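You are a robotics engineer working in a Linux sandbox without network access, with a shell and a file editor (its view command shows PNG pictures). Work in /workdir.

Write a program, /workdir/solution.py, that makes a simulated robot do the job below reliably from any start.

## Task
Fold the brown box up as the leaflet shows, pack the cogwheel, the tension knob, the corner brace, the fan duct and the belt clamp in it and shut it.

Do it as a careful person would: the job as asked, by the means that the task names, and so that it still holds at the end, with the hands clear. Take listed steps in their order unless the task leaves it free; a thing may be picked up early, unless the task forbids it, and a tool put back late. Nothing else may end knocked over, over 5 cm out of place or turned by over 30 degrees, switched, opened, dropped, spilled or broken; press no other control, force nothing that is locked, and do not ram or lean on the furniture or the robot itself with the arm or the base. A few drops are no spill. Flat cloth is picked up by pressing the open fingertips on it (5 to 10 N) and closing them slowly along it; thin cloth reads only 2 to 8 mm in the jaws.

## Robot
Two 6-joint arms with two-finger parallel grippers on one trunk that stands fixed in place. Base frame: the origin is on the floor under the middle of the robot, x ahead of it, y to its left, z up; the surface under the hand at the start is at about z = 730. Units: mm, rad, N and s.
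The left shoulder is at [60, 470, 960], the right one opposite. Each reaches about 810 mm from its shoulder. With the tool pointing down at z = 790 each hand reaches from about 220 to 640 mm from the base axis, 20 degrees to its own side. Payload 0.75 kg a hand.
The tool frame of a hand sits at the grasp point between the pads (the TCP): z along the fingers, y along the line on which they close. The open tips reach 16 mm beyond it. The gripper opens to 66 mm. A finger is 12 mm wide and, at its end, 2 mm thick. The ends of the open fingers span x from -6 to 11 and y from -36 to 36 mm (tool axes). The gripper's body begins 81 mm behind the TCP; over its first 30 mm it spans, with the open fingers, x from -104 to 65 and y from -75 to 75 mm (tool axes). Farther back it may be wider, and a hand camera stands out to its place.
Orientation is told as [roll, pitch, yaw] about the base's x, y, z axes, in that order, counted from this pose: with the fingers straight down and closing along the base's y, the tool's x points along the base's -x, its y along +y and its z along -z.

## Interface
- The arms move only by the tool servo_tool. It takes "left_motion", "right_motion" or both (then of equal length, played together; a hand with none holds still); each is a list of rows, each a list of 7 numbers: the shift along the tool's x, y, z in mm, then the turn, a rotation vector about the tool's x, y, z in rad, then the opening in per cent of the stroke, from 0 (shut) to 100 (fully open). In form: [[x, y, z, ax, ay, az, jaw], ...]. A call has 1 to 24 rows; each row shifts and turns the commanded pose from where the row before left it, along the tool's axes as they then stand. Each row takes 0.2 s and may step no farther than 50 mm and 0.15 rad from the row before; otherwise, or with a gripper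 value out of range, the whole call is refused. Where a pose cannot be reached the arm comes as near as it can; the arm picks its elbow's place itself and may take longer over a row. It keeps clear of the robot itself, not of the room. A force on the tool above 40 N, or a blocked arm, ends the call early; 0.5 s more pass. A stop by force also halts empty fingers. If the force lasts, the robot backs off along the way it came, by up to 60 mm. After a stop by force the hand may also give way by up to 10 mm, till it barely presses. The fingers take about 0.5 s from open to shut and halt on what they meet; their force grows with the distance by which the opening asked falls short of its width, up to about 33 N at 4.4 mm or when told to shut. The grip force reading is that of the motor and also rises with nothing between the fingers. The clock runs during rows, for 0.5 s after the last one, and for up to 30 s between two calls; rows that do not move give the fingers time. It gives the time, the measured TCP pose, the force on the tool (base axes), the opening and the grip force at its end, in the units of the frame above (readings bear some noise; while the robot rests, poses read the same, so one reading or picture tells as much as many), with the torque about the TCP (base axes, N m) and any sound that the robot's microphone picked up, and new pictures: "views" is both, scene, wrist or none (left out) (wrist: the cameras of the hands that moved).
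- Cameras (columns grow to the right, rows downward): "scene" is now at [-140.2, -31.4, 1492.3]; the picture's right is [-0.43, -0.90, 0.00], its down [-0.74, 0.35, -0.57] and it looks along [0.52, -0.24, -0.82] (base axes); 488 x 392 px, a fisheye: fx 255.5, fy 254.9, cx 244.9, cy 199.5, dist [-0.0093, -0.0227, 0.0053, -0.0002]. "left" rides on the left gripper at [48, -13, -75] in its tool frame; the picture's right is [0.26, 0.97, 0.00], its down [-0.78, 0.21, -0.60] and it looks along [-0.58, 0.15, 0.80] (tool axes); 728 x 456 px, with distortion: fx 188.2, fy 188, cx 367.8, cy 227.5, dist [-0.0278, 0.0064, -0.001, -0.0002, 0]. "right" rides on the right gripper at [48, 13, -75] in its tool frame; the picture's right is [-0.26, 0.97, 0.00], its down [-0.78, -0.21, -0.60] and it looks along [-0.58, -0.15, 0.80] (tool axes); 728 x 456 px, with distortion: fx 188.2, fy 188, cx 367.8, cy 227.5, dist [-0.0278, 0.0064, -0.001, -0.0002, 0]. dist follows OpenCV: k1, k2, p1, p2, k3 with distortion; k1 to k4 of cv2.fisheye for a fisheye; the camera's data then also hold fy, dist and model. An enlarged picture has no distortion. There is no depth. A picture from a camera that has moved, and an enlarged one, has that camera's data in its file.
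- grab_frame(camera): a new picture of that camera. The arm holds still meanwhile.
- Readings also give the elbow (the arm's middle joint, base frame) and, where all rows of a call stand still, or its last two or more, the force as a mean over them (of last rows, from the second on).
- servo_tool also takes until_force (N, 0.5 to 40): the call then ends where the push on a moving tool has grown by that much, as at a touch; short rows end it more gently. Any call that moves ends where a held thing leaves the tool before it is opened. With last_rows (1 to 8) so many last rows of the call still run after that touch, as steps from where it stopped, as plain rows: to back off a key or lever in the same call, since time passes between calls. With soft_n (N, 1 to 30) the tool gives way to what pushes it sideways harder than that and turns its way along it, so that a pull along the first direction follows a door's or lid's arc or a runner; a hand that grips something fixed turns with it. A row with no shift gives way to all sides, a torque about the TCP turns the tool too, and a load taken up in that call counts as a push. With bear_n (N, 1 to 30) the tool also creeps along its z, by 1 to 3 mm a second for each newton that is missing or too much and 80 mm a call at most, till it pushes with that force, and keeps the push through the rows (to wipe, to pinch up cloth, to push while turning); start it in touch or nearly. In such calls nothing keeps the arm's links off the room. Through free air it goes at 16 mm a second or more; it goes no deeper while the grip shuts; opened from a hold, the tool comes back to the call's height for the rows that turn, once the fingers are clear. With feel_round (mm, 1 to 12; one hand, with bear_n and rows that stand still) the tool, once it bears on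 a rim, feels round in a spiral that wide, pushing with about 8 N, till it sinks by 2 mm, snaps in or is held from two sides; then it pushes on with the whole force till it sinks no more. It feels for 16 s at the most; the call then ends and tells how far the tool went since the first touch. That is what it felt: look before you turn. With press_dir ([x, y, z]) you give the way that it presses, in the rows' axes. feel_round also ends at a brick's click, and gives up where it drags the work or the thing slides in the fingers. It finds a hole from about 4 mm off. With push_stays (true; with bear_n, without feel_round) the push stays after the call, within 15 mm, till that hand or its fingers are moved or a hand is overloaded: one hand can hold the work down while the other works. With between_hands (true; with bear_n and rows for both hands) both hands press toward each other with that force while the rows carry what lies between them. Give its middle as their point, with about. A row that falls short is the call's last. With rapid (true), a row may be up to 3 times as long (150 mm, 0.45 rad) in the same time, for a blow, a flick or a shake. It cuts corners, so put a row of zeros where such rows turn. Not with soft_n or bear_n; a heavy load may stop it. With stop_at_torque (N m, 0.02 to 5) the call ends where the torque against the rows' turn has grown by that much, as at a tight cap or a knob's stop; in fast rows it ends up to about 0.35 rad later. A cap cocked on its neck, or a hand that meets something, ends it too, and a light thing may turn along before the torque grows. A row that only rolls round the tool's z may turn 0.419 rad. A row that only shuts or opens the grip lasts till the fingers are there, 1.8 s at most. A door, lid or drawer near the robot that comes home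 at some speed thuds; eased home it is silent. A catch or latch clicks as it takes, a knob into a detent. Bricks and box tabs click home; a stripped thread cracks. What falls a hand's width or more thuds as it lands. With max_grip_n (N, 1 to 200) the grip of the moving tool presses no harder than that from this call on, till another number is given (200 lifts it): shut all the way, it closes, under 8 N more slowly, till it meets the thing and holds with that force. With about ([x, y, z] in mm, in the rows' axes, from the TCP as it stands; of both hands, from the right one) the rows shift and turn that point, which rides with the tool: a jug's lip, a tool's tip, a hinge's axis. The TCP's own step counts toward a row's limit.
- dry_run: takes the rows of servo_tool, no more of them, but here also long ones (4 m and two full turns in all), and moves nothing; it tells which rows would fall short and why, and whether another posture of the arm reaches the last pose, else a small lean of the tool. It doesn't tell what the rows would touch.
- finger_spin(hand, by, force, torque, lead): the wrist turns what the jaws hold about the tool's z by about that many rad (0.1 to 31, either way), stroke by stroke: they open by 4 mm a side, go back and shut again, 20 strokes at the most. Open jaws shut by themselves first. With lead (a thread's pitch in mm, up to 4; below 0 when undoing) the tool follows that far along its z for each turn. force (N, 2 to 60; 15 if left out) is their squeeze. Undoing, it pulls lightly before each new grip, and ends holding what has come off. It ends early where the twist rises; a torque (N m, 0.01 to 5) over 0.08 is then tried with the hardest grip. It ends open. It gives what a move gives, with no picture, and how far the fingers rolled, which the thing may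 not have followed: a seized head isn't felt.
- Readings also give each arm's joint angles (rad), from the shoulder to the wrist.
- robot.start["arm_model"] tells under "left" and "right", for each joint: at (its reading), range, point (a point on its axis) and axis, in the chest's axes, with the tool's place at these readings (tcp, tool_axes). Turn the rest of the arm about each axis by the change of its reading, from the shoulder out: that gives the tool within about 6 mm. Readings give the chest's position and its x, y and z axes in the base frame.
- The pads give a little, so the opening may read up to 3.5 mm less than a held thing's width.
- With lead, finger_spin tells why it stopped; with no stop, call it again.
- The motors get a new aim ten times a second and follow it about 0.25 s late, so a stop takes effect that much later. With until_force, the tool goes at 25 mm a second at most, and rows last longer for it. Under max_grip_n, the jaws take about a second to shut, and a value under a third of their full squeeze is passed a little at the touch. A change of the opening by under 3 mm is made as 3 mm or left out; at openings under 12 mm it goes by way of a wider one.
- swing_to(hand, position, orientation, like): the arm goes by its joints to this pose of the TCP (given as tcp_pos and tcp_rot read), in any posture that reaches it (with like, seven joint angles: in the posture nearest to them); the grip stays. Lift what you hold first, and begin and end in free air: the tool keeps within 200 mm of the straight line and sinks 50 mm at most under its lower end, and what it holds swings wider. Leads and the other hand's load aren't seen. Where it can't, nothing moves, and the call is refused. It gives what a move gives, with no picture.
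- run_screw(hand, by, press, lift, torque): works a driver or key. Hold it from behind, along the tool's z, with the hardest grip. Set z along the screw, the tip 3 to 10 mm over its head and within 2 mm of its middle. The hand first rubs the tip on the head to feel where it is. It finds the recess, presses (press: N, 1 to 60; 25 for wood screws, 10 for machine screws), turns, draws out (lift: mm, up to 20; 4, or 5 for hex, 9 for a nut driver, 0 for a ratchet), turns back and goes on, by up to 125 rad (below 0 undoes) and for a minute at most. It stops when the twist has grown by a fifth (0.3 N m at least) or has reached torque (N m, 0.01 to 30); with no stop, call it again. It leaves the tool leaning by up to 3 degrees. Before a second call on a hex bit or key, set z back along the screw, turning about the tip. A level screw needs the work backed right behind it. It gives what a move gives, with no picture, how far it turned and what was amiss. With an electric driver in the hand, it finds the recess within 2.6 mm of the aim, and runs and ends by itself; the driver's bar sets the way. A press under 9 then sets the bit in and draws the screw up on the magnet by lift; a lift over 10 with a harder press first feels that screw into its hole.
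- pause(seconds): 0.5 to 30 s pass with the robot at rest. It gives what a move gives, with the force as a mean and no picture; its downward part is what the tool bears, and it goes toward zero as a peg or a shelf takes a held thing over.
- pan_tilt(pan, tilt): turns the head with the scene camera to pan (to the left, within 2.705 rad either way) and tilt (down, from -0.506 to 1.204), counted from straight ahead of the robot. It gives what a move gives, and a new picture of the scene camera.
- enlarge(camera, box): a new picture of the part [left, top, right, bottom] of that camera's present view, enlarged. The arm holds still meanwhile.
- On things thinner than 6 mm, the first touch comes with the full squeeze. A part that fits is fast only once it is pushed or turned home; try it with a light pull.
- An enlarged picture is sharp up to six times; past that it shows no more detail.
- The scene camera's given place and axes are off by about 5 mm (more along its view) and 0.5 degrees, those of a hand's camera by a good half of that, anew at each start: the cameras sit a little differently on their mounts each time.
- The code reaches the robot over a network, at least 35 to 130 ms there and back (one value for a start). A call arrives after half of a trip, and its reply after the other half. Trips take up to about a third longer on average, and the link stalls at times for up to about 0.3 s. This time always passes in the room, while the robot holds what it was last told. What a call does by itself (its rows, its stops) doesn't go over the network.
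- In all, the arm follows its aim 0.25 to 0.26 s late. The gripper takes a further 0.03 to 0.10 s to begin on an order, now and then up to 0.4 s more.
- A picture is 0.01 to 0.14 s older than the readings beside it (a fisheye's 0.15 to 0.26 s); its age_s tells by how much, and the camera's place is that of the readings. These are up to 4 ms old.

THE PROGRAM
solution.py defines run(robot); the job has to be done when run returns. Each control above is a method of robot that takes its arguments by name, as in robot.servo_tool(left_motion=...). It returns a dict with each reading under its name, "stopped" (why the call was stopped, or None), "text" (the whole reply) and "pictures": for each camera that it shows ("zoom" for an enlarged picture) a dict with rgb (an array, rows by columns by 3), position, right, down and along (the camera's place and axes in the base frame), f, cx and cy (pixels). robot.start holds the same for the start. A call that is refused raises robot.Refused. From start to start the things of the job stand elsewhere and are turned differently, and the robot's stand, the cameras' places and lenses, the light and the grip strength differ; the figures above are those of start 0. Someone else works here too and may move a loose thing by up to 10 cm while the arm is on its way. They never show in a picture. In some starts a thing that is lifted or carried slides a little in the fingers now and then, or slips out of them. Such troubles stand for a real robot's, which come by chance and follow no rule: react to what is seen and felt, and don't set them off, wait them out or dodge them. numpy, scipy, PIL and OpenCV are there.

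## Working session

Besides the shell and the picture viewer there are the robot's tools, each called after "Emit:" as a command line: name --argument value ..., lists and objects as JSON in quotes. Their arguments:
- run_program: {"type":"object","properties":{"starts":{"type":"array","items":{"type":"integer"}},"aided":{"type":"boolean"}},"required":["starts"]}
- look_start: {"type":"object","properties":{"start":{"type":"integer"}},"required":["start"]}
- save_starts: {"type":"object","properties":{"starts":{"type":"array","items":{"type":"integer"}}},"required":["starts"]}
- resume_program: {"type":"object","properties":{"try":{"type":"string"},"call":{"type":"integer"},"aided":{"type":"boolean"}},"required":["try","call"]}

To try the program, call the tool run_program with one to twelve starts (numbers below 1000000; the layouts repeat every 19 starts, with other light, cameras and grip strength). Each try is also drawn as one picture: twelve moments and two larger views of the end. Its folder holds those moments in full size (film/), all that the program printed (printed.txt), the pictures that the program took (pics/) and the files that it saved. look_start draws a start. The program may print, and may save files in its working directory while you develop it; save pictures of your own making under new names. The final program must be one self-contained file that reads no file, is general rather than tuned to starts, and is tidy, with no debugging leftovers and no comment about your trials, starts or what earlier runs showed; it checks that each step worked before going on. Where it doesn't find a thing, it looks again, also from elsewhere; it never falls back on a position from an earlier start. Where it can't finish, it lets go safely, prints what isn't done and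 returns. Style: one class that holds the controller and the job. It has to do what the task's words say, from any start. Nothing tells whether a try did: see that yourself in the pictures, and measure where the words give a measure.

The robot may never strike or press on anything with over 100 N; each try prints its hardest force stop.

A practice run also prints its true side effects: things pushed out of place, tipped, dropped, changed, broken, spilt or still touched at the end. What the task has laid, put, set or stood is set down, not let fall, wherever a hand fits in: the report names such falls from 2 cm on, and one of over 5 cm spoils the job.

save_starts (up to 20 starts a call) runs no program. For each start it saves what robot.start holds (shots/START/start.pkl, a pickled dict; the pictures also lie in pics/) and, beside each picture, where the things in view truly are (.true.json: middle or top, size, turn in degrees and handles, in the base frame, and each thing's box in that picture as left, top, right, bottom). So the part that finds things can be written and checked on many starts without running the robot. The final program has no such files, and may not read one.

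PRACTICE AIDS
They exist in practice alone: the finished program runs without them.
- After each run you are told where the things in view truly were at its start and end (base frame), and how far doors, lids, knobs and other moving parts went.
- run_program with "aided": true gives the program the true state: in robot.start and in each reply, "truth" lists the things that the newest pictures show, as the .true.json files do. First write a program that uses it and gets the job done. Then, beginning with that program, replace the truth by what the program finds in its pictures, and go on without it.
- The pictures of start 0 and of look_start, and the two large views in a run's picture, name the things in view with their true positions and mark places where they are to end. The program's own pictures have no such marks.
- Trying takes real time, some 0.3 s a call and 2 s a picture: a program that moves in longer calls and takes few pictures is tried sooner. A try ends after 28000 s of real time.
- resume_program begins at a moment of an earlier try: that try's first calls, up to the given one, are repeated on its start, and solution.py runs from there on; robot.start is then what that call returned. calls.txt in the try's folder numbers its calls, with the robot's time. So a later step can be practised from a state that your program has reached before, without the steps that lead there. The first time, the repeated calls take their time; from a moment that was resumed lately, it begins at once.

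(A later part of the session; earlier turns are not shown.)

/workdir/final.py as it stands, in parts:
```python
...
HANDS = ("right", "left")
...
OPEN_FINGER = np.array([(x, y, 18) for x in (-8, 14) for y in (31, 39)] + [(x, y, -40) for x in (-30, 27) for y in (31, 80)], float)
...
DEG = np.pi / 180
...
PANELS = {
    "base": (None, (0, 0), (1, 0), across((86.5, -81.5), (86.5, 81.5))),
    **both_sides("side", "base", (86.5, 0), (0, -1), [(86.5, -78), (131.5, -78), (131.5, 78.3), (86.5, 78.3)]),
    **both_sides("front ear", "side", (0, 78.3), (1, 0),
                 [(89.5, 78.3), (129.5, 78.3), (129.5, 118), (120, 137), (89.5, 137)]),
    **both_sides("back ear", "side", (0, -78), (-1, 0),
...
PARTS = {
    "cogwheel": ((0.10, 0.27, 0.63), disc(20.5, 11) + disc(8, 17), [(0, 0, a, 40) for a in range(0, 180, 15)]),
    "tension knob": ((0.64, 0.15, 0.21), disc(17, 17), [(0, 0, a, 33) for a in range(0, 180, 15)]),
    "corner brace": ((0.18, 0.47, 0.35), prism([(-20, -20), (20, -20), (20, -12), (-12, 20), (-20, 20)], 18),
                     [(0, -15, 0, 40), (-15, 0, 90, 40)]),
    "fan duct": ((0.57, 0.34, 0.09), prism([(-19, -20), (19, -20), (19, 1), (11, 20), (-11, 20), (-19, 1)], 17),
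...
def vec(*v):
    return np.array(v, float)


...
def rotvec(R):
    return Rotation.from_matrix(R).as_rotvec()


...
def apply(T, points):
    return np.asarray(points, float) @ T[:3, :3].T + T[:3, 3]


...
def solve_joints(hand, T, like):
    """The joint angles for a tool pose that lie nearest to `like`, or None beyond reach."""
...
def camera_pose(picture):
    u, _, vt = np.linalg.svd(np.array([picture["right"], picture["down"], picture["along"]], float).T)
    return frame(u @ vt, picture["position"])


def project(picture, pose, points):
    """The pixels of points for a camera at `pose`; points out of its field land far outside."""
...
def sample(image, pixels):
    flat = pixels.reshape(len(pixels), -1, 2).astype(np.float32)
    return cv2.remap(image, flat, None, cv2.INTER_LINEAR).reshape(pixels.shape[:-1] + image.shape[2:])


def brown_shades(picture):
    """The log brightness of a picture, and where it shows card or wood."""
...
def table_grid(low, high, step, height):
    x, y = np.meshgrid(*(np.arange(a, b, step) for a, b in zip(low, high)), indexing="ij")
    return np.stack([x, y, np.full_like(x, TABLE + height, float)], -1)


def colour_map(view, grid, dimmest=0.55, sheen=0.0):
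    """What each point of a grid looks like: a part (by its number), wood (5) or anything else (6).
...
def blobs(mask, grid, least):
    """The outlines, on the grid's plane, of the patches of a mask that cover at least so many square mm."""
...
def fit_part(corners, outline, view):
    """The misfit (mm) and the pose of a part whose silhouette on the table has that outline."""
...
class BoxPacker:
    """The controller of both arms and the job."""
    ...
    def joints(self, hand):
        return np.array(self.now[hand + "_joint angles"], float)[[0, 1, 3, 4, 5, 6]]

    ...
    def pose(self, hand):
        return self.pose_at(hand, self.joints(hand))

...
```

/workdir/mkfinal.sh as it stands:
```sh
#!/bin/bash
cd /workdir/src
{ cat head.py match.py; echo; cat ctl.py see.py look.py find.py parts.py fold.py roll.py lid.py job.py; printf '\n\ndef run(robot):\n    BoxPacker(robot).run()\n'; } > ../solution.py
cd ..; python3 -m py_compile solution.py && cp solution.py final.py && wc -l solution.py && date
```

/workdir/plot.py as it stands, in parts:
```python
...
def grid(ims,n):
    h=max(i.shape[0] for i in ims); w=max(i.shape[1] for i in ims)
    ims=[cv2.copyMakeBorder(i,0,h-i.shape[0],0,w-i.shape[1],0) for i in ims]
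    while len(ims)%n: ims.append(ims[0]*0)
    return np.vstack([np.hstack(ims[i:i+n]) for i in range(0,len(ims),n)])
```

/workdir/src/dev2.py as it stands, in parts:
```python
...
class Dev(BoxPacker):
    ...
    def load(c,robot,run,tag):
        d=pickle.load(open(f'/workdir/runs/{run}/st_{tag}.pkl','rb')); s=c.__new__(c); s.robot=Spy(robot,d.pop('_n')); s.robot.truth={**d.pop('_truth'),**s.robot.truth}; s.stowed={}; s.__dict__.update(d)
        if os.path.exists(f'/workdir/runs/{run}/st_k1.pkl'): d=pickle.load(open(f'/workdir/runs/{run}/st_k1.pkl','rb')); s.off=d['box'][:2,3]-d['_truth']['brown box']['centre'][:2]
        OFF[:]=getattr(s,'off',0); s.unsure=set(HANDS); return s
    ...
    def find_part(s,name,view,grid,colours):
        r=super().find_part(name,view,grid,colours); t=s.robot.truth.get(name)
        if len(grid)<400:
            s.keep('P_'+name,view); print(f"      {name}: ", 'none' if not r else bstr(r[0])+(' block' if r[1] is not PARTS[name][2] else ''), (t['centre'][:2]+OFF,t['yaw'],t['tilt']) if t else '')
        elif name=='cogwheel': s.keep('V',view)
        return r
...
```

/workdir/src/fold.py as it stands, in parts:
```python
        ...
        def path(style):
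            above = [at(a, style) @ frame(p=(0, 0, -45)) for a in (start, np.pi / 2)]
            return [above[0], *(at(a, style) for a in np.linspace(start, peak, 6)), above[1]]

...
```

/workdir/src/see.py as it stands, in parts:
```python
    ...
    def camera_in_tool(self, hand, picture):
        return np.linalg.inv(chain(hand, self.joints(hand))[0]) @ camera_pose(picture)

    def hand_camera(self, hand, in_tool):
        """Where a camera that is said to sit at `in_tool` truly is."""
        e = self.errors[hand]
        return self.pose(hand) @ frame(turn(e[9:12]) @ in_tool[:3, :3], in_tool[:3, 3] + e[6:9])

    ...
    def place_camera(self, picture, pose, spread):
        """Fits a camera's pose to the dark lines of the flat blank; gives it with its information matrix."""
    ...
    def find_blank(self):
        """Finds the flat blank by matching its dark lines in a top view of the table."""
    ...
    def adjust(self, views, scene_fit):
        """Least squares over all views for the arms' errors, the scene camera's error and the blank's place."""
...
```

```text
truly, at the start (base frame, mm): brown box middle [389.0, -226.0, 731.0], turned 146.0 degrees; cogwheel middle [476.0, 40.0, 738.0], turned 91.0 degrees; brown box inside top [389.0, -228.0, 733.0], turned 146.0 degrees; tension knob middle [359.0, -4.0, 738.0], turned -152.0 degrees; corner brace middle [271.0, 124.0, 739.0], turned 155.0 degrees; fan duct middle [378.0, 88.0, 738.0], turned 11.0 degrees; belt clamp middle [370.0, 178.0, 738.0], turned -114.0 degrees; brown box right side middle [299.0, -166.0, 731.0], turned to -0.0 degrees (shut 90.0, open 0.0); brown box back wall middle [331.0, -313.0, 731.0], turned to -0.0 degrees (shut 90.0, open 0.0); brown box front wall middle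 [448.0, -140.0, 731.0], turned to -0.0 degrees (shut 90.0, open 0.0); brown box right back ear middle [241.0, -252.0, 731.0], turned to 0.0 degrees (shut 90.0, open 0.0); brown box right front ear middle [358.0, -77.0, 731.0], turned to -0.0 degrees (shut 90.0, open 0.0); brown box wall top middle [462.0, -118.0, 731.0], turned to -0.0 degrees (shut 90.0, open 0.0); brown box left side middle [480.0, -287.0, 731.0], turned to 0.0 degrees (shut 90.0, open 0.0); brown box inner wall middle [476.0, -97.0, 731.0], turned to -0.0 degrees (shut 90.0, open 0.0); brown box left back ear middle [422.0, -373.0, 731.0], turned to 0.0 degrees (shut 90.0, open 0.0)
truly, at the end (base frame, mm): brown box middle [336.0, -10.0, 731.0], turned 179.0 degrees; brown box inside top [336.0, -12.0, 733.0], turned 179.0 degrees; bed plate middle [265.0, 345.0, 734.0], turned -94.0 degrees; lift base middle [360.0, 510.0, 755.0], turned -90.0 degrees; bed arm middle [432.0, 324.0, 744.0], turned -88.0 degrees; top bridge middle [220.0, 510.0, 738.0], turned -88.0 degrees; lift leaflet middle [639.0, 440.0, 863.0], turned -90.0 degrees; lift motor middle [355.0, 655.0, 760.0], turned -85.0 degrees; stepper driver middle [285.0, -685.0, 742.0], turned -81.0 degrees; stepper driver middle [225.0, -685.0, 742.0], turned -82.0 degrees; brown box back wall middle [335.0, -93.0, 754.0], turned to 87.3 degrees (shut 90.0, open 0.0); brown box wall top middle [336.0, 68.0, 776.0], turned to 94.9 degrees (shut 90.0, open 0.0); brown box left back ear middle [396.0, -90.0, 754.0], turned to 89.4 degrees (shut 90.0, open 0.0); brown box front wall middle [336.0, 71.0, 754.0], turned to 89.4 degrees (shut 90.0, open 0.0); brown box right front ear middle [278.0, 69.0, 754.0], turned to 89.6 degrees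 (shut 90.0, open 0.0); brown box inner wall middle [336.0, 64.0, 754.0], turned to 84.2 degrees (shut 90.0, open 0.0)
truly, parts that move: brown box right side turns from 90 (shut) to 0 (open) degrees: -0 at the start, -0 to 141.8 on the way, 89.8 at the end; brown box back wall turns from 90 (shut) to 0 (open) degrees: -0 at the start, -1.2 to 90.6 on the way, 87.3 at the end; brown box front wall turns from 90 (shut) to 0 (open) degrees: -0 at the start, -0.1 to 91.7 on the way, 89.4 at the end; brown box right back ear turns from 90 (shut) to 0 (open) degrees: 0 at the start, -12.1 to 153.1 on the way, 89.4 at the end; brown box right front ear turns from 90 (shut) to 0 (open) degrees: -0 at the start, -11.8 to 151.4 on the way, 89.6 at the end; brown box wall top turns from 90 (shut) to 0 (open) degrees: -0 at the start, -0 to 97.8 on the way, 94.9 at the end; brown box left side turns from 90 (shut) to 0 (open) degrees: 0 at the start, 0 to 148.2 on the way, 89.9 at the end; brown box inner wall turns from 90 (shut) to 0 (open) degrees: -0 at the start, -0.1 to 106.9 on the way, 84.2 at the end
The box is folded, packed and shut.

start 110: the program ran to its end; ended at 97 s after 48 calls; force stops 0; side effects: none; picture: runs/094_start110/film.png
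truly, at the start (base frame, mm): brown box middle [311.0, -186.0, 731.0], turned 172.0 degrees; cogwheel middle [427.0, 52.0, 738.0], turned 23.0 degrees; brown box inside top [310.0, -188.0, 733.0], turned 172.0 degrees; tension knob middle [492.0, -100.0, 738.0], turned 3.0 degrees; corner brace middle [331.0, 64.0, 739.0], turned 176.0 degrees; fan duct middle [285.0, 196.0, 738.0], turned 158.0 degrees; belt clamp middle [230.0, 105.0, 738.0], turned -29.0 degrees; brown box front wall middle [325.0, -82.0, 731.0], turned to -0.0 degrees (shut 90.0, open 0.0); brown box wall top middle [328.0, -57.0, 731.0], turned to -0.0 degrees (shut 90.0, open 0.0); brown box left side middle [419.0, -200.0, 731.0], turned to 0.0 degrees (shut 90.0, open 0.0); brown box right side middle [202.0, -171.0, 731.0], turned to -0.0 degrees (shut 90.0, open 0.0); bed spacer middle [340.0, 275.0, 738.0], turned -90.0 degrees; top bearing middle [275.0, 260.0, 735.0], turned -90.0 degrees; brown box back wall middle [297.0, -289.0, 731.0], turned to -0.0 degrees (shut 90.0, open 0.0); brown box inner wall middle [331.0, -32.0, 731.0], turned to -0.0 degrees (shut 90.0, open 0.0); brown box left front ear middle [433.0, -94.0, 731.0], turned to -0.0 degrees (shut 90.0, open 0.0)
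truly, at the end (base frame, mm): brown box middle [311.0, -186.0, 731.0], turned 172.0 degrees; cogwheel middle [475.0, 179.0, 738.0], turned 2.0 degrees; brown box inside top [310.0, -188.0, 733.0], turned 172.0 degrees; tension knob middle [530.0, -169.0, 738.0], turned 7.0 degrees; corner brace middle [331.0, 64.0, 739.0], turned 176.0 degrees; fan duct middle [285.0, 196.0, 738.0], turned 158.0 degrees; belt clamp middle [230.0, 105.0, 738.0], turned -29.0 degrees; bed spacer middle [340.0, 375.0, 738.0], turned -90.0 degrees; brown box lid middle [284.0, -387.0, 731.0], turned to -0.0 degrees (shut 90.0, open 0.0); brown box left lid wing middle [382.0, -403.0, 731.0], turned to 0.0 degrees (shut 90.0, open 0.0); bed spacer middle [340.0, 325.0, 738.0], turned -90.0 degrees; bed plate middle [265.0, 345.0, 734.0], turned -94.0 degrees; brown box lid flap middle [271.0, -481.0, 731.0], turned to 0.0 degrees (shut 90.0, open 0.0); lift base middle [360.0, 510.0, 755.0], turned -90.0 degrees; bed spacer middle [340.0, 275.0, 738.0], turned -90.0 degrees; brown box back wall middle [297.0, -289.0, 731.0], turned to -0.0 degrees (shut 90.0, open 0.0)
truly, parts that move: brown box front wall turns from 90 (shut) to 0 (open) degrees: -0 at the start, -0 to -0 on the way, -0 at the end; brown box wall top turns from 90 (shut) to 0 (open) degrees: -0 at the start, -0 to -0 on the way, -0 at the end; brown box left side turns from 90 (shut) to 0 (open) degrees: 0 at the start, 0 to 0 on the way, 0 at the end; brown box right side turns from 90 (shut) to 0 (open) degrees: -0 at the start, -0 to -0 on the way, -0 at the end; brown box back wall turns from 90 (shut) to 0 (open) degrees: -0 at the start, -0 to -0 on the way, -0 at the end; brown box inner wall turns from 90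 (shut) to 0 (open) degrees: -0 at the start, -0 to -0 on the way, -0 at the end; brown box left front ear turns from 90 (shut) to 0 (open) degrees: -0 at the start, -0 to -0 on the way, -0 at the end; brown box lid turns from 90 (shut) to 0 (open) degrees: -0 at the start, -0 to -0 on the way, -0 at the end
Not done, as the tension knob is out of reach: clearing the box's way, the far side, the near side, the front ears, the back ears, the front wall, the far wing, the near wing, the tuck flap, the back wall, packing, shutting the lid, taking the hands away.

start 111: the program ran to its end; ended at 22 s after 12 calls; force stops 0; side effects: none; picture: runs/094_start111/film.png
truly, at the start (base frame, mm): brown box middle [295.0, -123.0, 731.0], turned 173.0 degrees; cogwheel middle [490.0, 151.0, 738.0], turned 41.0 degrees; brown box inside top [295.0, -125.0, 733.0], turned 173.0 degrees; tension knob middle [471.0, 63.0, 738.0], turned 164.0 degrees; corner brace middle [336.0, 131.0, 739.0], turned -38.0 degrees; fan duct middle [414.0, 153.0, 738.0], turned -152.0 degrees; belt clamp middle [299.0, 295.0, 738.0], turned 168.0 degrees; brown box inner wall middle [314.0, 31.0, 731.0], turned to -0.0 degrees (shut 90.0, open 0.0); brown box left side middle [404.0, -136.0, 731.0], turned to 0.0 degrees (shut 90.0, open 0.0); brown box wall top middle [311.0, 6.0, 731.0], turned to -0.0 degrees (shut 90.0, open 0.0); brown box front wall middle [307.0, -20.0, 731.0], turned to -0.0 degrees (shut 90.0, open 0.0); brown box left front ear middle [416.0, -30.0, 731.0], turned to -0.0 degrees (shut 90.0, open 0.0); brown box back wall middle [283.0, -227.0, 731.0], turned to -0.0 degrees (shut 90.0, open 0.0); brown box left back ear middle [391.0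, -239.0, 731.0], turned to 0.0 degrees (shut 90.0, open 0.0); bed spacer middle [340.0, 425.0, 738.0], turned -90.0 degrees; top bearing middle [275.0, 410.0, 735.0], turned -90.0 degrees
truly, at the end (base frame, mm): brown box middle [295.0, -123.0, 731.0], turned 173.0 degrees; cogwheel middle [490.0, 151.0, 738.0], turned 41.0 degrees; brown box inside top [295.0, -125.0, 733.0], turned 173.0 degrees; tension knob middle [471.0, 63.0, 738.0], turned 164.0 degrees; corner brace middle [336.0, 131.0, 739.0], turned -38.0 degrees; fan duct middle [414.0, 153.0, 738.0], turned -152.0 degrees; belt clamp middle [299.0, 295.0, 738.0], turned 168.0 degrees; bed spacer middle [340.0, 425.0, 738.0], turned -90.0 degrees; top bearing middle [275.0, 410.0, 735.0], turned -90.0 degrees; bed spacer middle [340.0, 475.0, 738.0], turned -90.0 degrees; brown box lid flap middle [260.0, -419.0, 731.0], turned to 0.0 degrees (shut 90.0, open 0.0); brown box left lid wing middle [369.0, -340.0, 731.0], turned to 0.0 degrees (shut 90.0, open 0.0); hand knob middle [215.0, 410.0, 739.0], turned -90.0 degrees; brown box lid middle [271.0, -325.0, 731.0], turned to -0.0 degrees (shut 90.0, open 0.0); bed plate middle [265.0, 495.0, 734.0], turned -94.0 degrees; bed spacer middle [340.0, 525.0, 738.0], turned -90.0 degrees
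truly, parts that move: brown box inner wall turns from 90 (shut) to 0 (open) degrees: -0 at the start, -0 to -0 on the way, -0 at the end; brown box left side turns from 90 (shut) to 0 (open) degrees: 0 at the start, 0 to 0 on the way, 0 at the end; brown box wall top turns from 90 (shut) to 0 (open) degrees: -0 at the start, -0 to -0 on the way, -0 at the end; brown box front wall turns from 90 (shut) to 0 (open) degrees: -0 at the start, -0 to -0 on the way, -0 at the end; brown box left front ear turns from 90 (shut) to 0 (open) degrees: -0 at the start, -0 to -0 on the way, -0 at the end; brown box back wall turns from 90 (shut) to 0 (open) degrees: -0 at the start, -0 to -0 on the way, -0 at the end; brown box left back ear turns from 90 (shut) to 0 (open) degrees: 0 at the start, 0 to 0 on the way, 0 at the end; brown box left lid wing turns from 90 (shut) to 0 (open) degrees: 0 at the start, 0 to 0 on the way, 0 at the end
Not done, as the flat box was not found: finding the box, clearing the box's way, the far side, the near side, the front ears, the back ears, the front wall, the far wing, the near wing, the tuck flap, the back wall, packing, shutting the lid, taking the hands away.
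```

```bash
cd /workdir
ls runs/094_start111 runs/094_start111/pics; cat runs/094_start111/calls.txt | cut -c1-200; for s in 104 105 106 108 110; do ls runs/094_start$s/pics | wc -l; done
```

```text
runs/094_start111:
calls.txt
film
film.png
pics
printed.txt
solution.py

runs/094_start111/pics:
000_left.json
000_left.png
000_right.json
000_right.png
000_scene.json
000_scene.png
003_scene.json
003_scene.png
004_zoom.json
004_zoom.png
005_scene.json
005_scene.png
006_zoom.json
006_zoom.png
007_scene.json
007_scene.png
008_zoom.json
008_zoom.png
009_scene.json
009_scene.png
010_zoom.json
010_zoom.png
011_scene.json
011_scene.png
012_zoom.json
012_zoom.png
1 1.7 s swing_to
2 3.1 s swing_to
3 4.7 s pan_tilt
4 4.8 s enlarge
5 8.9 s pan_tilt
6 9.0 s enlarge
7 13.2 s pan_tilt
8 13.3 s enlarge
9 17.4 s pan_tilt
10 17.5 s enlarge
11 21.9 s pan_tilt
12 21.9 s enlarge
136
154
348
426
52
```

```bash
cd /workdir; cat sheet.py; python3 - <<'E'
import cv2,numpy as np,json
a=[cv2.imread(f'runs/094_start111/pics/{n}.png') for n in ('003_scene','004_zoom')]
print([x.shape for x in a]); print(open('runs/094_start111/pics/004_zoom.json').read()[:600])
h=600; cv2.imwrite('v/a.png',np.hstack([cv2.resize(x,(int(x.shape[1]*h/x.shape[0]),h)) for x in a]))
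E
```

```text
# usage: sheet.py out ncols scale files...
import sys,cv2,glob
from plot import grid
ims=[]
for f in sys.argv[4:]:
    for g in sorted(glob.glob('runs/'+f+'*.png'))[:1]:
        im=cv2.imread(g); s=float(sys.argv[3]); im=cv2.resize(im,None,fx=s,fy=s,interpolation=cv2.INTER_AREA if s<1 else cv2.INTER_CUBIC); cv2.putText(im,g[5:-4],(3,12),0,0.4,(255,255,255)); ims.append(im)
cv2.imwrite(sys.argv[1],grid(ims,int(sys.argv[2])))
[(392, 488, 3), (488, 488, 3)]
{"position": [-133.8, -14.8, 1493.4], "right": [-0.1986, -0.9801, 0.0], "down": [-0.7976, 0.1616, -0.5811], "along": [0.5695, -0.1154, -0.8138], "f": 497.1, "cx": 171.5, "cy": 237.0, "age_s": 0.222}
```

View /workdir/v/a.png

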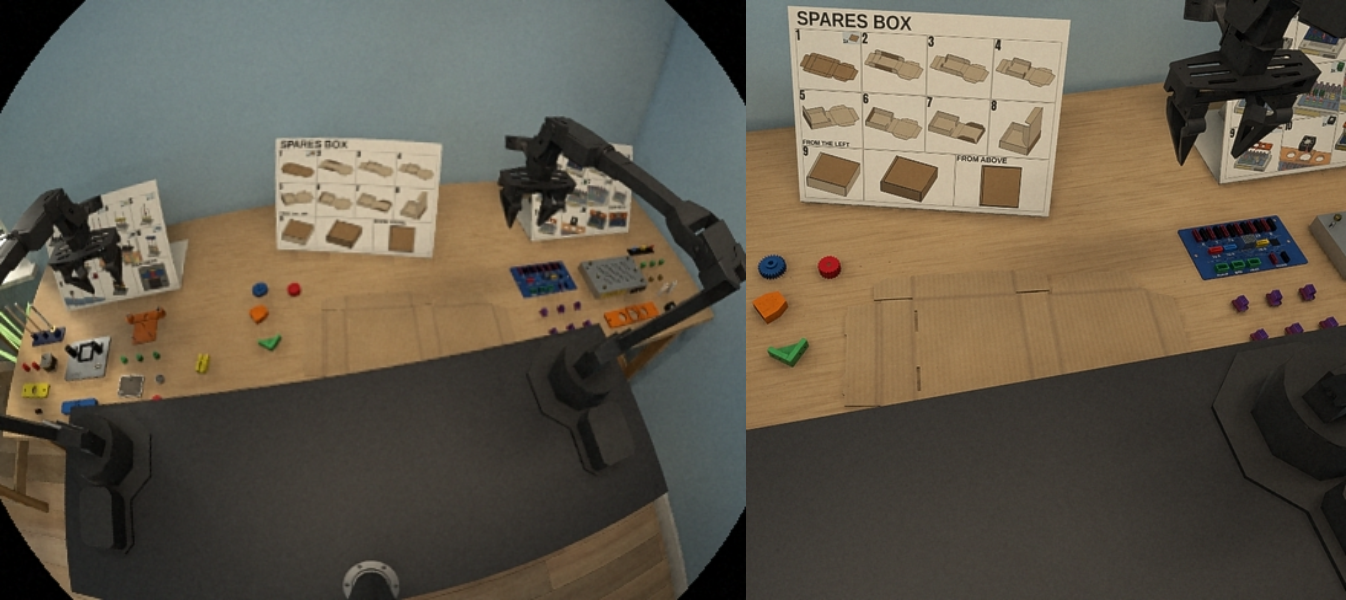

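```bash
cd /workdir; cat > rp.py <<'E'
"""offline helpers on recorded pictures of a run"""
import json,cv2,numpy as np,sys,glob,os,pickle
src=''.join(open(f'/workdir/src/{n}.py').read()+'\n' for n in 'head match ctl see look find parts fold roll lid job'.split())
exec(src)
np.set_printoptions(precision=2,suppress=True,linewidth=200)
def pic(run,name):
    d=json.load(open(f'/workdir/runs/{run}/pics/{name}.json')); d['rgb']=cv2.imread(f'/workdir/runs/{run}/pics/{name}.png')[:,:,::-1].copy(); return d
def bare():
    s=BoxPacker.__new__(BoxPacker); s.rng=np.random.default_rng(0); s.box=np.eye(4); s.angles=dict.fromkeys(PANELS,0.0); s.scene_error=np.eye(4)
    s.parts={}; s.stowed={}; s.others=np.zeros((0,3)); s.clutter=np.zeros((0,3)); return s
def bstr(B): return f"({B[0,3]:.0f},{B[1,3]:.0f},{rotvec(B[:3,:3])[2]/DEG:.1f})"
E
cat > f1.py <<'E'
from rp import *
import rp
orig=BoxPacker.search
def search(s,*a,**k):
    r=orig(s,*a,**k); print('   good',(r[1]>0.2).sum(),'of',(r[1]!=0).sum(),r[0]); return r
BoxPacker.search=search
for n in ('004','006','008','010','012'):
    s=bare(); p=pic('094_start111',n+'_zoom'); s.view=lambda *a:(p,camera_pose(p)); r=s.find_blank(); print(n,bstr(s.box),bool(r))
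E
python3 f1.py
```

```text
   good 55 of 77 [-0.5  -0.06 -0.81 -0.   -0.   -0.  ]
   good 55 of 77 [ 0.15 -0.01  0.08  0.    0.   -0.  ]
   good 55 of 77 [ 0.02 -0.    0.01  0.    0.   -0.  ]
004 (302,-122,-7.5) False
   good 54 of 77 [ 0.01  0.48 -0.71 -0.   -0.   -0.  ]
   good 54 of 77 [ 0.03 -0.02  0.04  0.    0.    0.  ]
   good 54 of 77 [ 0.01 -0.03  0.04  0.    0.    0.  ]
006 (304,-122,-7.5) False
   good 54 of 77 [-0.43  0.31 -0.33 -0.   -0.   -0.  ]
   good 54 of 77 [ 0.01  0.02  0.   -0.    0.   -0.  ]
   good 54 of 77 [ 0.01  0.01 -0.   -0.    0.   -0.  ]
008 (302,-120,-7.5) False
   good 55 of 77 [-0.48  0.18 -0.55 -0.   -0.   -0.  ]
   good 55 of 77 [-0.02  0.02 -0.04 -0.   -0.   -0.  ]
   good 55 of 77 [ 0.02  0.01 -0.01 -0.    0.   -0.  ]
010 (304,-124,-7.5) False
   good 55 of 77 [-0.74  0.69  0.16 -0.   -0.   -0.  ]
   good 56 of 77 [ 0.  0.  0.  0.  0. -0.]
   good 56 of 77 [ 0.  0.  0.  0.  0. -0.]
012 (300,-118,-7.5) False
```

```bash
cd /workdir; cat > f2.py <<'E'
from rp import *
for d in sorted(glob.glob('runs/094_start*'))+sorted(glob.glob('runs/088_start*')):
    run=d[5:]; p=pic(run,'003_scene'); P=camera_pose(p); rgb=np.float32(p['rgb'])
    pl=sample(rgb,project(p,P,table_grid((20,-250),(170,250),10,103))).reshape(-1,3)
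    wd=sample(rgb,project(p,P,table_grid((300,-300),(520,200),10,0))).reshape(-1,3)
    pl,wd=np.median(pl,0),np.median(wd,0); b=brown_shades(p)[1]
    print(run,'plate',pl,f'{pl[0]/pl[2]:.2f}','wood',wd,f'{wd[0]/wd[2]:.2f} {wd[0]/wd[1]:.2f}','ref',np.median(p['rgb'][b>0],0))
E
python3 f2.py; for s in 104 105 106 108 110; do echo $s; awk '{print $4}' runs/094_start$s/calls.txt | tail -70 | uniq -c | awk '{printf "%s*%s ",substr($2,1,5),$1}'; echo; done
```

```text
094_start100 plate [68.46 67.02 63.62] 1.08 wood [169.55 140.49  98.14] 1.73 1.21 ref [163. 135.  94.]
094_start101 plate [57.17 54.77 53.43] 1.07 wood [146.06 117.12  83.84] 1.74 1.25 ref [132. 106.  76.]
094_start102 plate [84.03 78.67 75.23] 1.12 wood [206.73 165.46 118.  ] 1.75 1.25 ref [189. 153. 110.]
094_start103 plate [55.06 55.59 56.14] 0.98 wood [143.   119.31  88.17] 1.62 1.20 ref [136. 113.  83.]
094_start104 plate [56.67 57.4  58.  ] 0.98 wood [143.11 120.73  90.31] 1.58 1.19 ref [139. 117.  87.]
094_start105 plate [54.68 57.64 59.14] 0.92 wood [141.02 122.91  92.19] 1.53 1.15 ref [134. 116.  88.]
094_start106 plate [73.79 74.58 76.01] 0.97 wood [185.59 158.73 119.78] 1.55 1.17 ref [177. 152. 114.]
094_start107 plate [59.64 54.83 49.86] 1.20 wood [157.79 122.32  81.58] 1.93 1.29 ref [111.  89.  62.]
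094_start108 plate [45.73 45.23 46.14] 0.99 wood [117.97  95.79  71.02] 1.66 1.23 ref [114.  93.  69.]
094_start109 plate [61.07 61.44 62.21] 0.98 wood [154.82 130.89  96.19] 1.61 1.18 ref [144. 121.  90.]
094_start110 plate [77.62 68.09 63.1 ] 1.23 wood [190.82 142.63  97.  ] 1.97 1.34 ref [109.  85.  70.]
094_start111 plate [59.38 55.69 50.31] 1.18 wood [153.06 120.4   80.  ] 1.91 1.27 ref [101.  83.  60.]
088_start33 plate [65.2  63.88 63.6 ] 1.03 wood [167.95 136.62 100.03] 1.68 1.23 ref [158. 129.  95.]
088_start34 plate [53.6  53.77 54.32] 0.99 wood [140.99 117.73  86.44] 1.63 1.20 ref [134. 111.  81.]
088_start35 plate [71.16 72.63 71.21] 1.00 wood [177.87 152.8  110.23] 1.61 1.16 ref [165. 141. 101.]
088_start36 plate [66.86 64.02 63.93] 1.05 wood [157.6  129.18  95.89] 1.64 1.22 ref [152. 125.  93.]
088_start37 plate [46.97 48.53 47.1 ] 1.00 wood [128.01 108.68  77.33] 1.66 1.18 ref [120. 101.  72.]
088_start38 plate [79.85 81.74 82.33] 0.97 wood [202.17 173.92 129.98] 1.56 1.16 ref [190. 164. 121.]
088_start40 plate [64.05 61.36 56.7 ] 1.13 wood [159.37 127.82  86.75] 1.84 1.25 ref [141. 114.  80.]
088_start43 plate [57.51 56.19 55.9 ] 1.03 wood [152.52 125.39  91.  ] 1.68 1.22 ref [145. 119.  87.]
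088_start44 plate [56.79 56.34 54.42] 1.04 wood [145.62 119.84  85.52] 1.70 1.22 ref [138. 115.  82.]
088_start45 plate [67.02 66.91 63.67] 1.05 wood [153.73 128.48  90.1 ] 1.71 1.20 ref [149. 125.  88.]
088_start67 plate [43.28 41.16 40.1 ] 1.08 wood [114.87  90.2   64.22] 1.79 1.27 ref [114.  90.  65.]
104
enlar*1 servo*1 enlar*1 servo*2 enlar*1 servo*1 enlar*1 servo*2 enlar*1 servo*1 enlar*1 servo*2 enlar*1 servo*1 enlar*1 servo*2 enlar*1 servo*1 enlar*1 servo*2 enlar*1 servo*1 enlar*1 servo*2 enlar*1 servo*1 enlar*1 servo*2 enlar*1 servo*1 enlar*1 servo*2 enlar*1 servo*1 enlar*1 servo*2 enlar*1 servo*1 enlar*1 servo*2 enlar*1 servo*1 enlar*1 servo*2 enlar*1 servo*1 enlar*1 servo*2 enlar*1 servo*1 enlar*1 servo*2 enlar*1 servo*1 enlar*1 servo*2 
105
servo*1 enlar*1 servo*5 pause*1 servo*4 enlar*1 servo*1 enlar*1 servo*1 enlar*1 servo*1 enlar*1 servo*4 swing*1 servo*1 enlar*1 servo*1 enlar*1 servo*4 swing*1 servo*1 enlar*1 servo*1 enlar*1 servo*4 swing*1 servo*1 enlar*1 servo*1 enlar*1 servo*4 swing*1 servo*1 enlar*1 servo*1 enlar*1 servo*4 swing*1 servo*1 enlar*1 servo*1 enlar*1 servo*4 swing*1 servo*1 
106
servo*3 enlar*1 servo*1 enlar*1 servo*1 enlar*1 servo*1 enlar*1 servo*9 enlar*1 servo*1 enlar*1 servo*1 enlar*1 servo*1 enlar*1 servo*26 swing*1 servo*3 pause*1 servo*2 swing*1 servo*2 enlar*1 servo*1 enlar*1 servo*1 enlar*1 servo*1 enlar*1 servo*1 
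108
enlar*1 servo*1 enlar*1 servo*1 enlar*1 servo*1 enlar*1 servo*3 enlar*1 servo*1 enlar*1 servo*1 enlar*1 servo*1 enlar*1 servo*3 enlar*1 servo*1 enlar*1 servo*1 enlar*1 servo*1 enlar*1 servo*3 enlar*1 servo*1 enlar*1 servo*1 enlar*1 servo*1 enlar*1 servo*3 enlar*1 servo*1 enlar*1 servo*1 enlar*1 servo*1 enlar*1 servo*3 enlar*1 servo*1 enlar*1 servo*1 enlar*1 servo*1 enlar*1 servo*3 enlar*1 servo*1 enlar*1 servo*1 enlar*1 servo*1 enlar*1 servo*3 
110
swing*2 pan_t*1 enlar*1 servo*18 enlar*2 servo*1 enlar*1 servo*1 enlar*1 servo*10 enlar*1 servo*1 enlar*1 servo*6 enlar*1 
```

```bash
cd /workdir; ls runs/094_start104/pics/*.png | tail -4; ls runs/094_start108/pics/*.png | tail -8; python3 - <<'E'
import cv2,numpy as np,glob
from plot import grid
ims=[]
for run,n in (('094_start104',2),('094_start108',4)):
    for f in sorted(glob.glob(f'runs/{run}/pics/*.png'))[-n:]:
        x=cv2.imread(f); h=400; x=cv2.resize(x,(int(x.shape[1]*h/x.shape[0]),h)); cv2.putText(x,f[14:],(3,12),0,0.4,(255,255,255)); ims.append(x)
cv2.imwrite('v/a.png',grid(ims,3))
E
```

```text
runs/094_start104/pics/248_zoom.png
runs/094_start104/pics/250_zoom.png
runs/094_start104/pics/253_zoom.png
runs/094_start104/pics/255_zoom.png
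runs/094_start108/pics/955_zoom.png
runs/094_start108/pics/957_zoom.png
runs/094_start108/pics/959_zoom.png
runs/094_start108/pics/961_zoom.png
runs/094_start108/pics/965_zoom.png
runs/094_start108/pics/967_zoom.png
runs/094_start108/pics/969_zoom.png
runs/094_start108/pics/971_zoom.png
```

View /workdir/v/a.png

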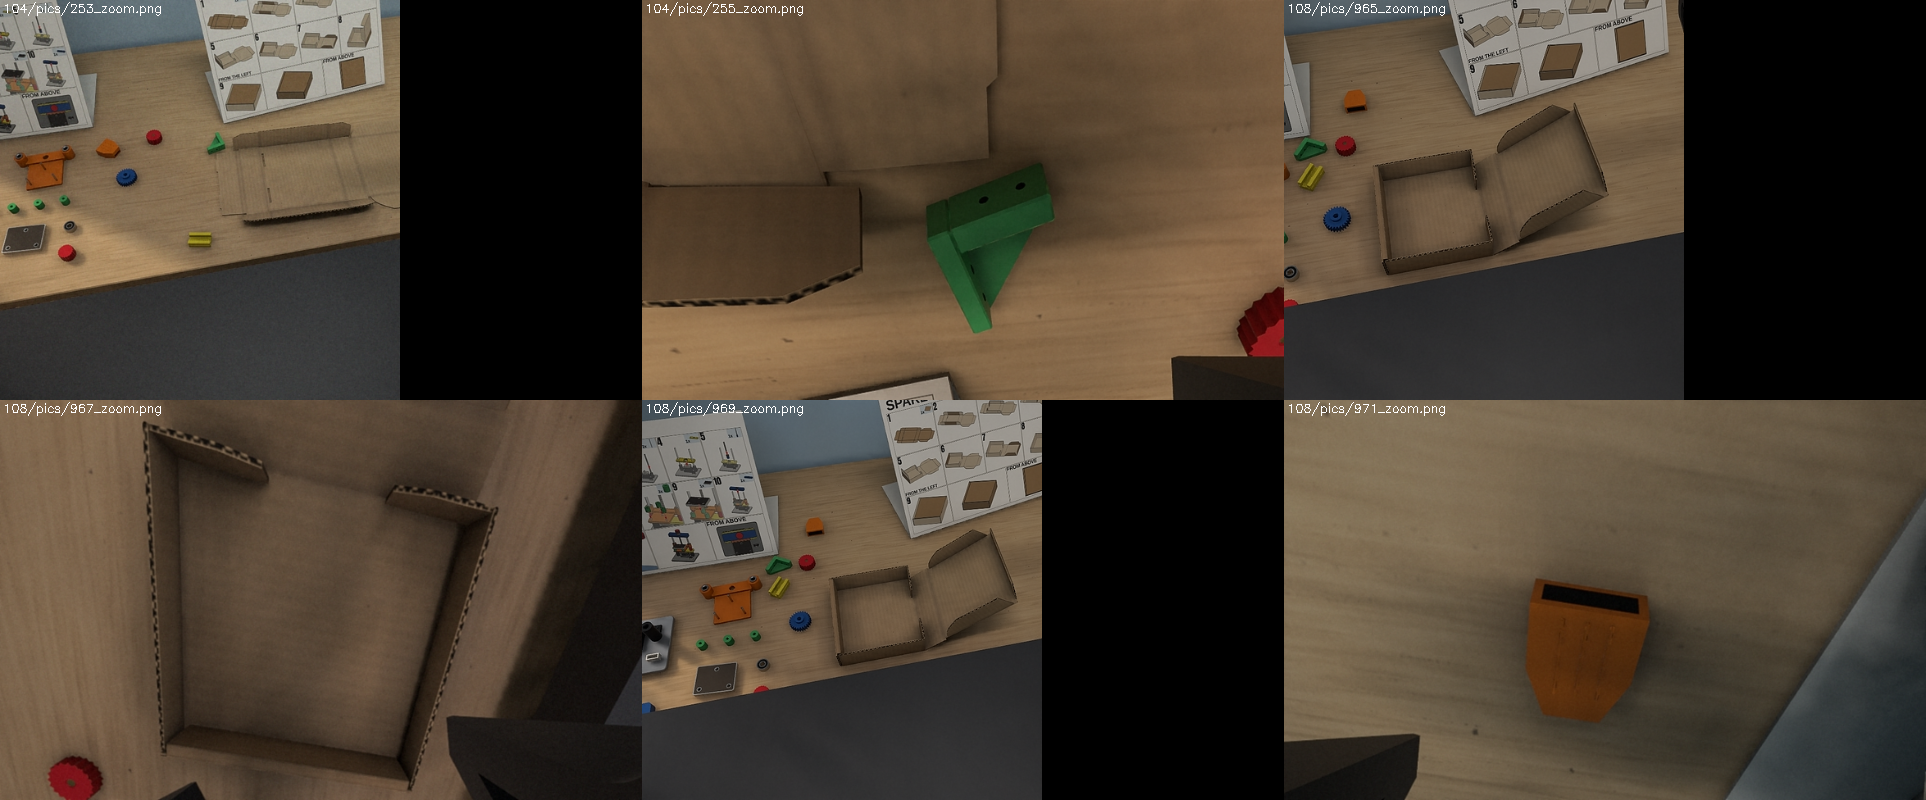

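```bash
cd /workdir; cat >> rp.py <<'E'
START=pickle.load(open('/workdir/shots/0/start.pkl','rb'))
IN_TOOL=BoxPacker(type('R',(),{'start':START})).in_tool
def set_joints(s,hand,p):
    T=camera_pose(p)@np.linalg.inv(IN_TOOL[hand]); q=solve_joints(hand,T,vec(0,0,0,0,1,0))
    if q is not None: s.now[hand+'_joint angles']=np.insert(q,2,0)
    return q
def names(run): return [os.path.basename(f)[:-4] for f in sorted(glob.glob(f'/workdir/runs/{run}/pics/*.png'),key=lambda f:int(os.path.basename(f).split('_')[0]))]
def calibrated(run,fresh=False):
    f=f'/workdir/runs/{run}/cal2.pkl'; s=bare(); s.now={}; s.in_tool=IN_TOOL; s.errors={h:np.zeros(18) for h in HANDS}
    if os.path.exists(f) and not fresh: s.errors,s.scene_error,s.box=pickle.load(open(f,'rb')); return s
    N=names(run); p=pic(run,'004_zoom'); s.view=lambda *a:(p,camera_pose(p)); sf=s.find_blank(); views=[]
    for n in N[N.index('004_zoom')+1:]:
        hand=n.split('_')[1]
        if hand not in HANDS: break
        p=pic(run,n); set_joints(s,hand,p); it=s.camera_in_tool(hand,p); fit=s.place_camera(p,s.hand_camera(hand,it),vec(7,7,5,.04,.04,.04))
        if fit: views.append((hand,s.joints(hand),it,np.linalg.inv(s.box)@fit[0],fit[1])); s.adjust(views,sf)
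    s.nviews=[sum(v[0]==h for v in views) for h in HANDS]
    pickle.dump((s.errors,s.scene_error,s.box),open(f,'wb')); del s.view; return s
def view(s,run,n,hand=None):
    p=pic(run,n if isinstance(n,str) else f'{n:03d}_zoom')
    if p['position'][2]>1400: return p,s.scene_error@camera_pose(p)
    if hand is None:
        k=p['rgb'].shape; hand=[h for h in HANDS if set_joints(s,h,p) is not None][0]
    set_joints(s,hand,p); pose=s.hand_camera(hand,s.camera_in_tool(hand,p))
    for k in (1,-1): cv2.fillConvexPoly(p['rgb'],cv2.convexHull(np.int32(project(p,pose,apply(s.pose(hand),OPEN_FINGER*(1,k,1))))),0)
    return p,pose
PAL=np.uint8([(255,80,0),(0,0,255),(0,200,0),(0,140,255),(0,255,255),(120,160,190),(40,40,40)])
E
cat > f3.py <<'E'
from rp import *
from plot import grid as G
ims=[]
for run,ns,nw,name,hand in (('094_start104',253,255,'corner brace','left'),('094_start108',969,971,'fan duct','left')):
    s=calibrated(run); print(run,bstr(s.box)); v=view(s,run,ns); grid=table_grid((130,-420),(780,460),1.0,0)
    part=s.find_part(name,v,grid,colour_map(v,grid))[0]; print('scene',bstr(part))
    for hand in HANDS:
        if set_joints(s,hand,pic(run,f'{nw:03d}_zoom')) is None: continue
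        v=view(s,run,nw,hand); grid=table_grid(part[:2,3]-70,part[:2,3]+70,0.5,0); c=colour_map(v,grid,sheen=0.5); k=list(PARTS).index(name)
        print(hand,'eye',v[1][:3,3],[(round(f[0],1),bstr(f[1])) for f in [fit_part(np.array(PARTS[name][1]),o,v) for o in blobs(c==k,grid,300)]])
        ims+=[sample(v[0]['rgb'],project(*v,grid))[:,:,::-1].copy(),PAL[c]]
cv2.imwrite('v/a.png',G(ims,4))
E
python3 f3.py
```

```text
094_start104 (384,-223,16.3)
scene (540,11,14.0)
right eye [444.07   0.8  877.43] []
094_start108 (320,-257,-2.3)
scene (604,94,-98.0)
left eye [518.25  91.21 887.02] [(np.float64(0.3), '(602,99,-90.0)')]
```

View /workdir/v/a.png

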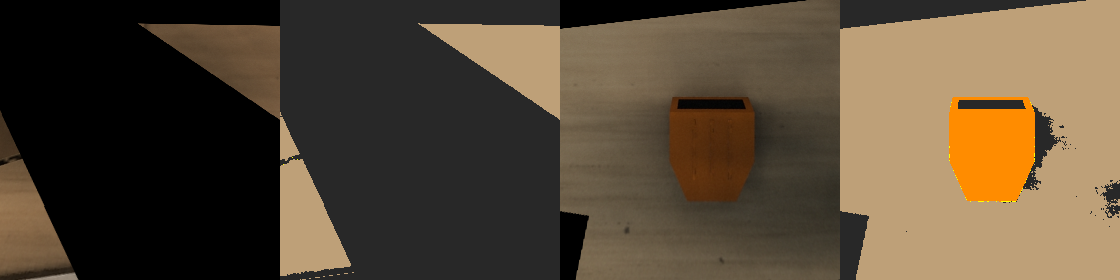

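```bash
cd /workdir; cat runs/094_start104/pics/255_zoom.json; echo; cat runs/094_start108/pics/971_zoom.json; echo; cat > f4.py <<'E'
from rp import *
for run,n in (('094_start104','255_zoom'),('094_start108','971_zoom')):
  s=calibrated(run); p=pic(run,n); print(p['rgb'].shape)
  for h in HANDS:
    T=camera_pose(p)@np.linalg.inv(IN_TOOL[h]); q=set_joints(s,h,p); print(h,T[:3,3],T[:3,2],q)
    for k in (1,-1): print('  ',project(p,camera_pose(p),apply(T,OPEN_FINGER*(1,k,1))).astype(int).tolist())
E
python3 f4.py
```

```text
{"position": [436.5, -2.1, 875.7], "right": [-0.0502, 0.9929, 0.1075], "down": [0.4203, -0.0766, 0.9041], "along": [0.906, 0.0906, -0.4134], "f": 456.0, "cx": 440.5, "cy": 566.3, "age_s": 0.019}
{"position": [519.3, 94.3, 890.4], "right": [-0.0609, 0.9905, -0.1235], "down": [0.5643, 0.1362, 0.8142], "along": [0.8233, -0.0201, -0.5673], "f": 478.8, "cx": 297.7, "cy": 526.0, "age_s": 0.034}
(453, 728, 3)
right [514.48   6.6  834.7 ] [ 0.48  0.12 -0.87] [ 0.9   1.    0.78 -0.37  0.97  0.77]
   [[584, 495], [620, 487], [575, 399], [617, 388], [691, 803], [1075, 758], [736, 459], [1574, 270]]
   [[328, 553], [298, 560], [288, 473], [255, 482], [312, 848], [71, 877], [73, 609], [-281, 689]]
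left [516.22   6.02 834.81] [ 0.48  0.12 -0.87] None
   [[551, 557], [580, 563], [590, 479], [623, 487], [565, 848], [802, 876], [795, 616], [1143, 694]]
   [[298, 500], [262, 492], [307, 406], [266, 396], [194, 804], [-178, 759], [155, 474], [-636, 298]]
(453, 728, 3)
right [589.25  92.16 836.18] [ 0.32 -0.1  -0.94] None
   [[448, 452], [486, 443], [439, 350], [483, 339], [561, 775], [964, 727], [608, 413], [1488, 215]]
   [[180, 512], [148, 519], [137, 428], [103, 437], [163, 822], [-89, 852], [-87, 571], [-460, 655]]
left [591.    91.6  836.13] [ 0.32 -0.1  -0.94] [ 0.66  1.05  0.63 -0.13  1.14  0.51]
   [[413, 516], [444, 523], [455, 434], [489, 443], [429, 822], [677, 852], [670, 578], [1035, 660]]
   [[149, 457], [111, 448], [157, 358], [114, 347], [39, 775], [-352, 728], [-1, 429], [-832, 244]]
```

```bash
cd /workdir; sed -n 250,285p runs/094_start105/calls.txt | tr '\n' ';'; echo; python3 - <<'E'
import cv2,numpy as np,glob,os
from plot import grid
ims=[]
for run,n in (('094_start105',2),('094_start106',4)):
    for f in sorted(glob.glob(f'runs/{run}/pics/*.png'))[-n:]:
        x=cv2.imread(f); h=380; x=cv2.resize(x,(int(x.shape[1]*h/x.shape[0]),h)); cv2.putText(x,f[14:],(3,12),0,0.4,(255,255,255)); ims.append(x)
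cv2.imwrite('v/a.png',grid(ims,3))
E
tail -62 runs/094_start106/calls.txt | awk '{printf "%s %s %s; ",$1,$2,substr($4,1,3)}'
```

```text
250 673.2 s servo_tool;251 673.4 s enlarge;252 677.5 s servo_tool;253 678.9 s servo_tool;254 680.7 s servo_tool;255 686.2 s servo_tool;256 687.3 s servo_tool;257 701.9 s pause;258 704.4 s servo_tool;259 706.4 s servo_tool;260 707.3 s servo_tool;261 709.5 s servo_tool;262 709.7 s enlarge;263 714.7 s servo_tool;264 714.8 s enlarge;265 720.9 s servo_tool;266 721.1 s enlarge;267 726.0 s servo_tool;268 726.1 s enlarge;269 733.8 s servo_tool;270 734.7 s servo_tool;271 735.7 s servo_tool;272 737.8 s servo_tool;273 738.7 s swing_to;274 742.4 s servo_tool;275 742.6 s enlarge;276 747.5 s servo_tool;277 747.7 s enlarge;278 755.9 s servo_tool;279 756.8 s servo_tool;280 758.1 s servo_tool;281 760.1 s servo_tool;282 761.0 s swing_to;283 764.9 s servo_tool;284 765.0 s enlarge;285 770.0 s servo_tool;
796 1976.8 ser; 797 1976.8 enl; 798 1977.9 ser; 799 1979.5 ser; 800 1982.3 ser; 801 1983.8 ser; 802 1987.2 ser; 803 1988.6 ser; 804 1989.8 ser; 805 1992.3 ser; 806 1995.9 ser; 807 1996.0 enl; 808 2001.3 ser; 809 2001.4 enl; 810 2005.5 ser; 811 2005.6 enl; 812 2010.3 ser; 813 2010.4 enl; 814 2018.4 ser; 815 2022.2 ser; 816 2023.6 ser; 817 2025.8 ser; 818 2029.6 ser; 819 2031.6 ser; 820 2037.1 ser; 821 2042.5 ser; 822 2043.5 ser; 823 2048.9 ser; 824 2052.1 ser; 825 2054.1 ser; 826 2055.9 ser; 827 2056.9 ser; 828 2058.3 ser; 829 2059.5 ser; 830 2060.5 ser; 831 2061.5 ser; 832 2062.3 ser; 833 2063.5 ser; 834 2064.5 ser; 835 2065.5 ser; 836 2066.9 ser; 837 2068.7 ser; 838 2070.3 ser; 839 2072.1 ser; 840 2072.9 swi; 841 2074.1 ser; 842 2075.5 ser; 843 2077.3 ser; 844 2097.9 pau; 845 2099.5 ser; 846 2101.1 ser; 847 2101.9 swi; 848 2104.5 ser; 849 2108.6 ser; 850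 2108.6 enl; 851 2123.6 ser; 852 2123.6 enl; 853 2132.3 ser; 854 2132.4 enl; 855 2137.5 ser; 856 2137.6 enl; 857 2146.4 ser; 
```

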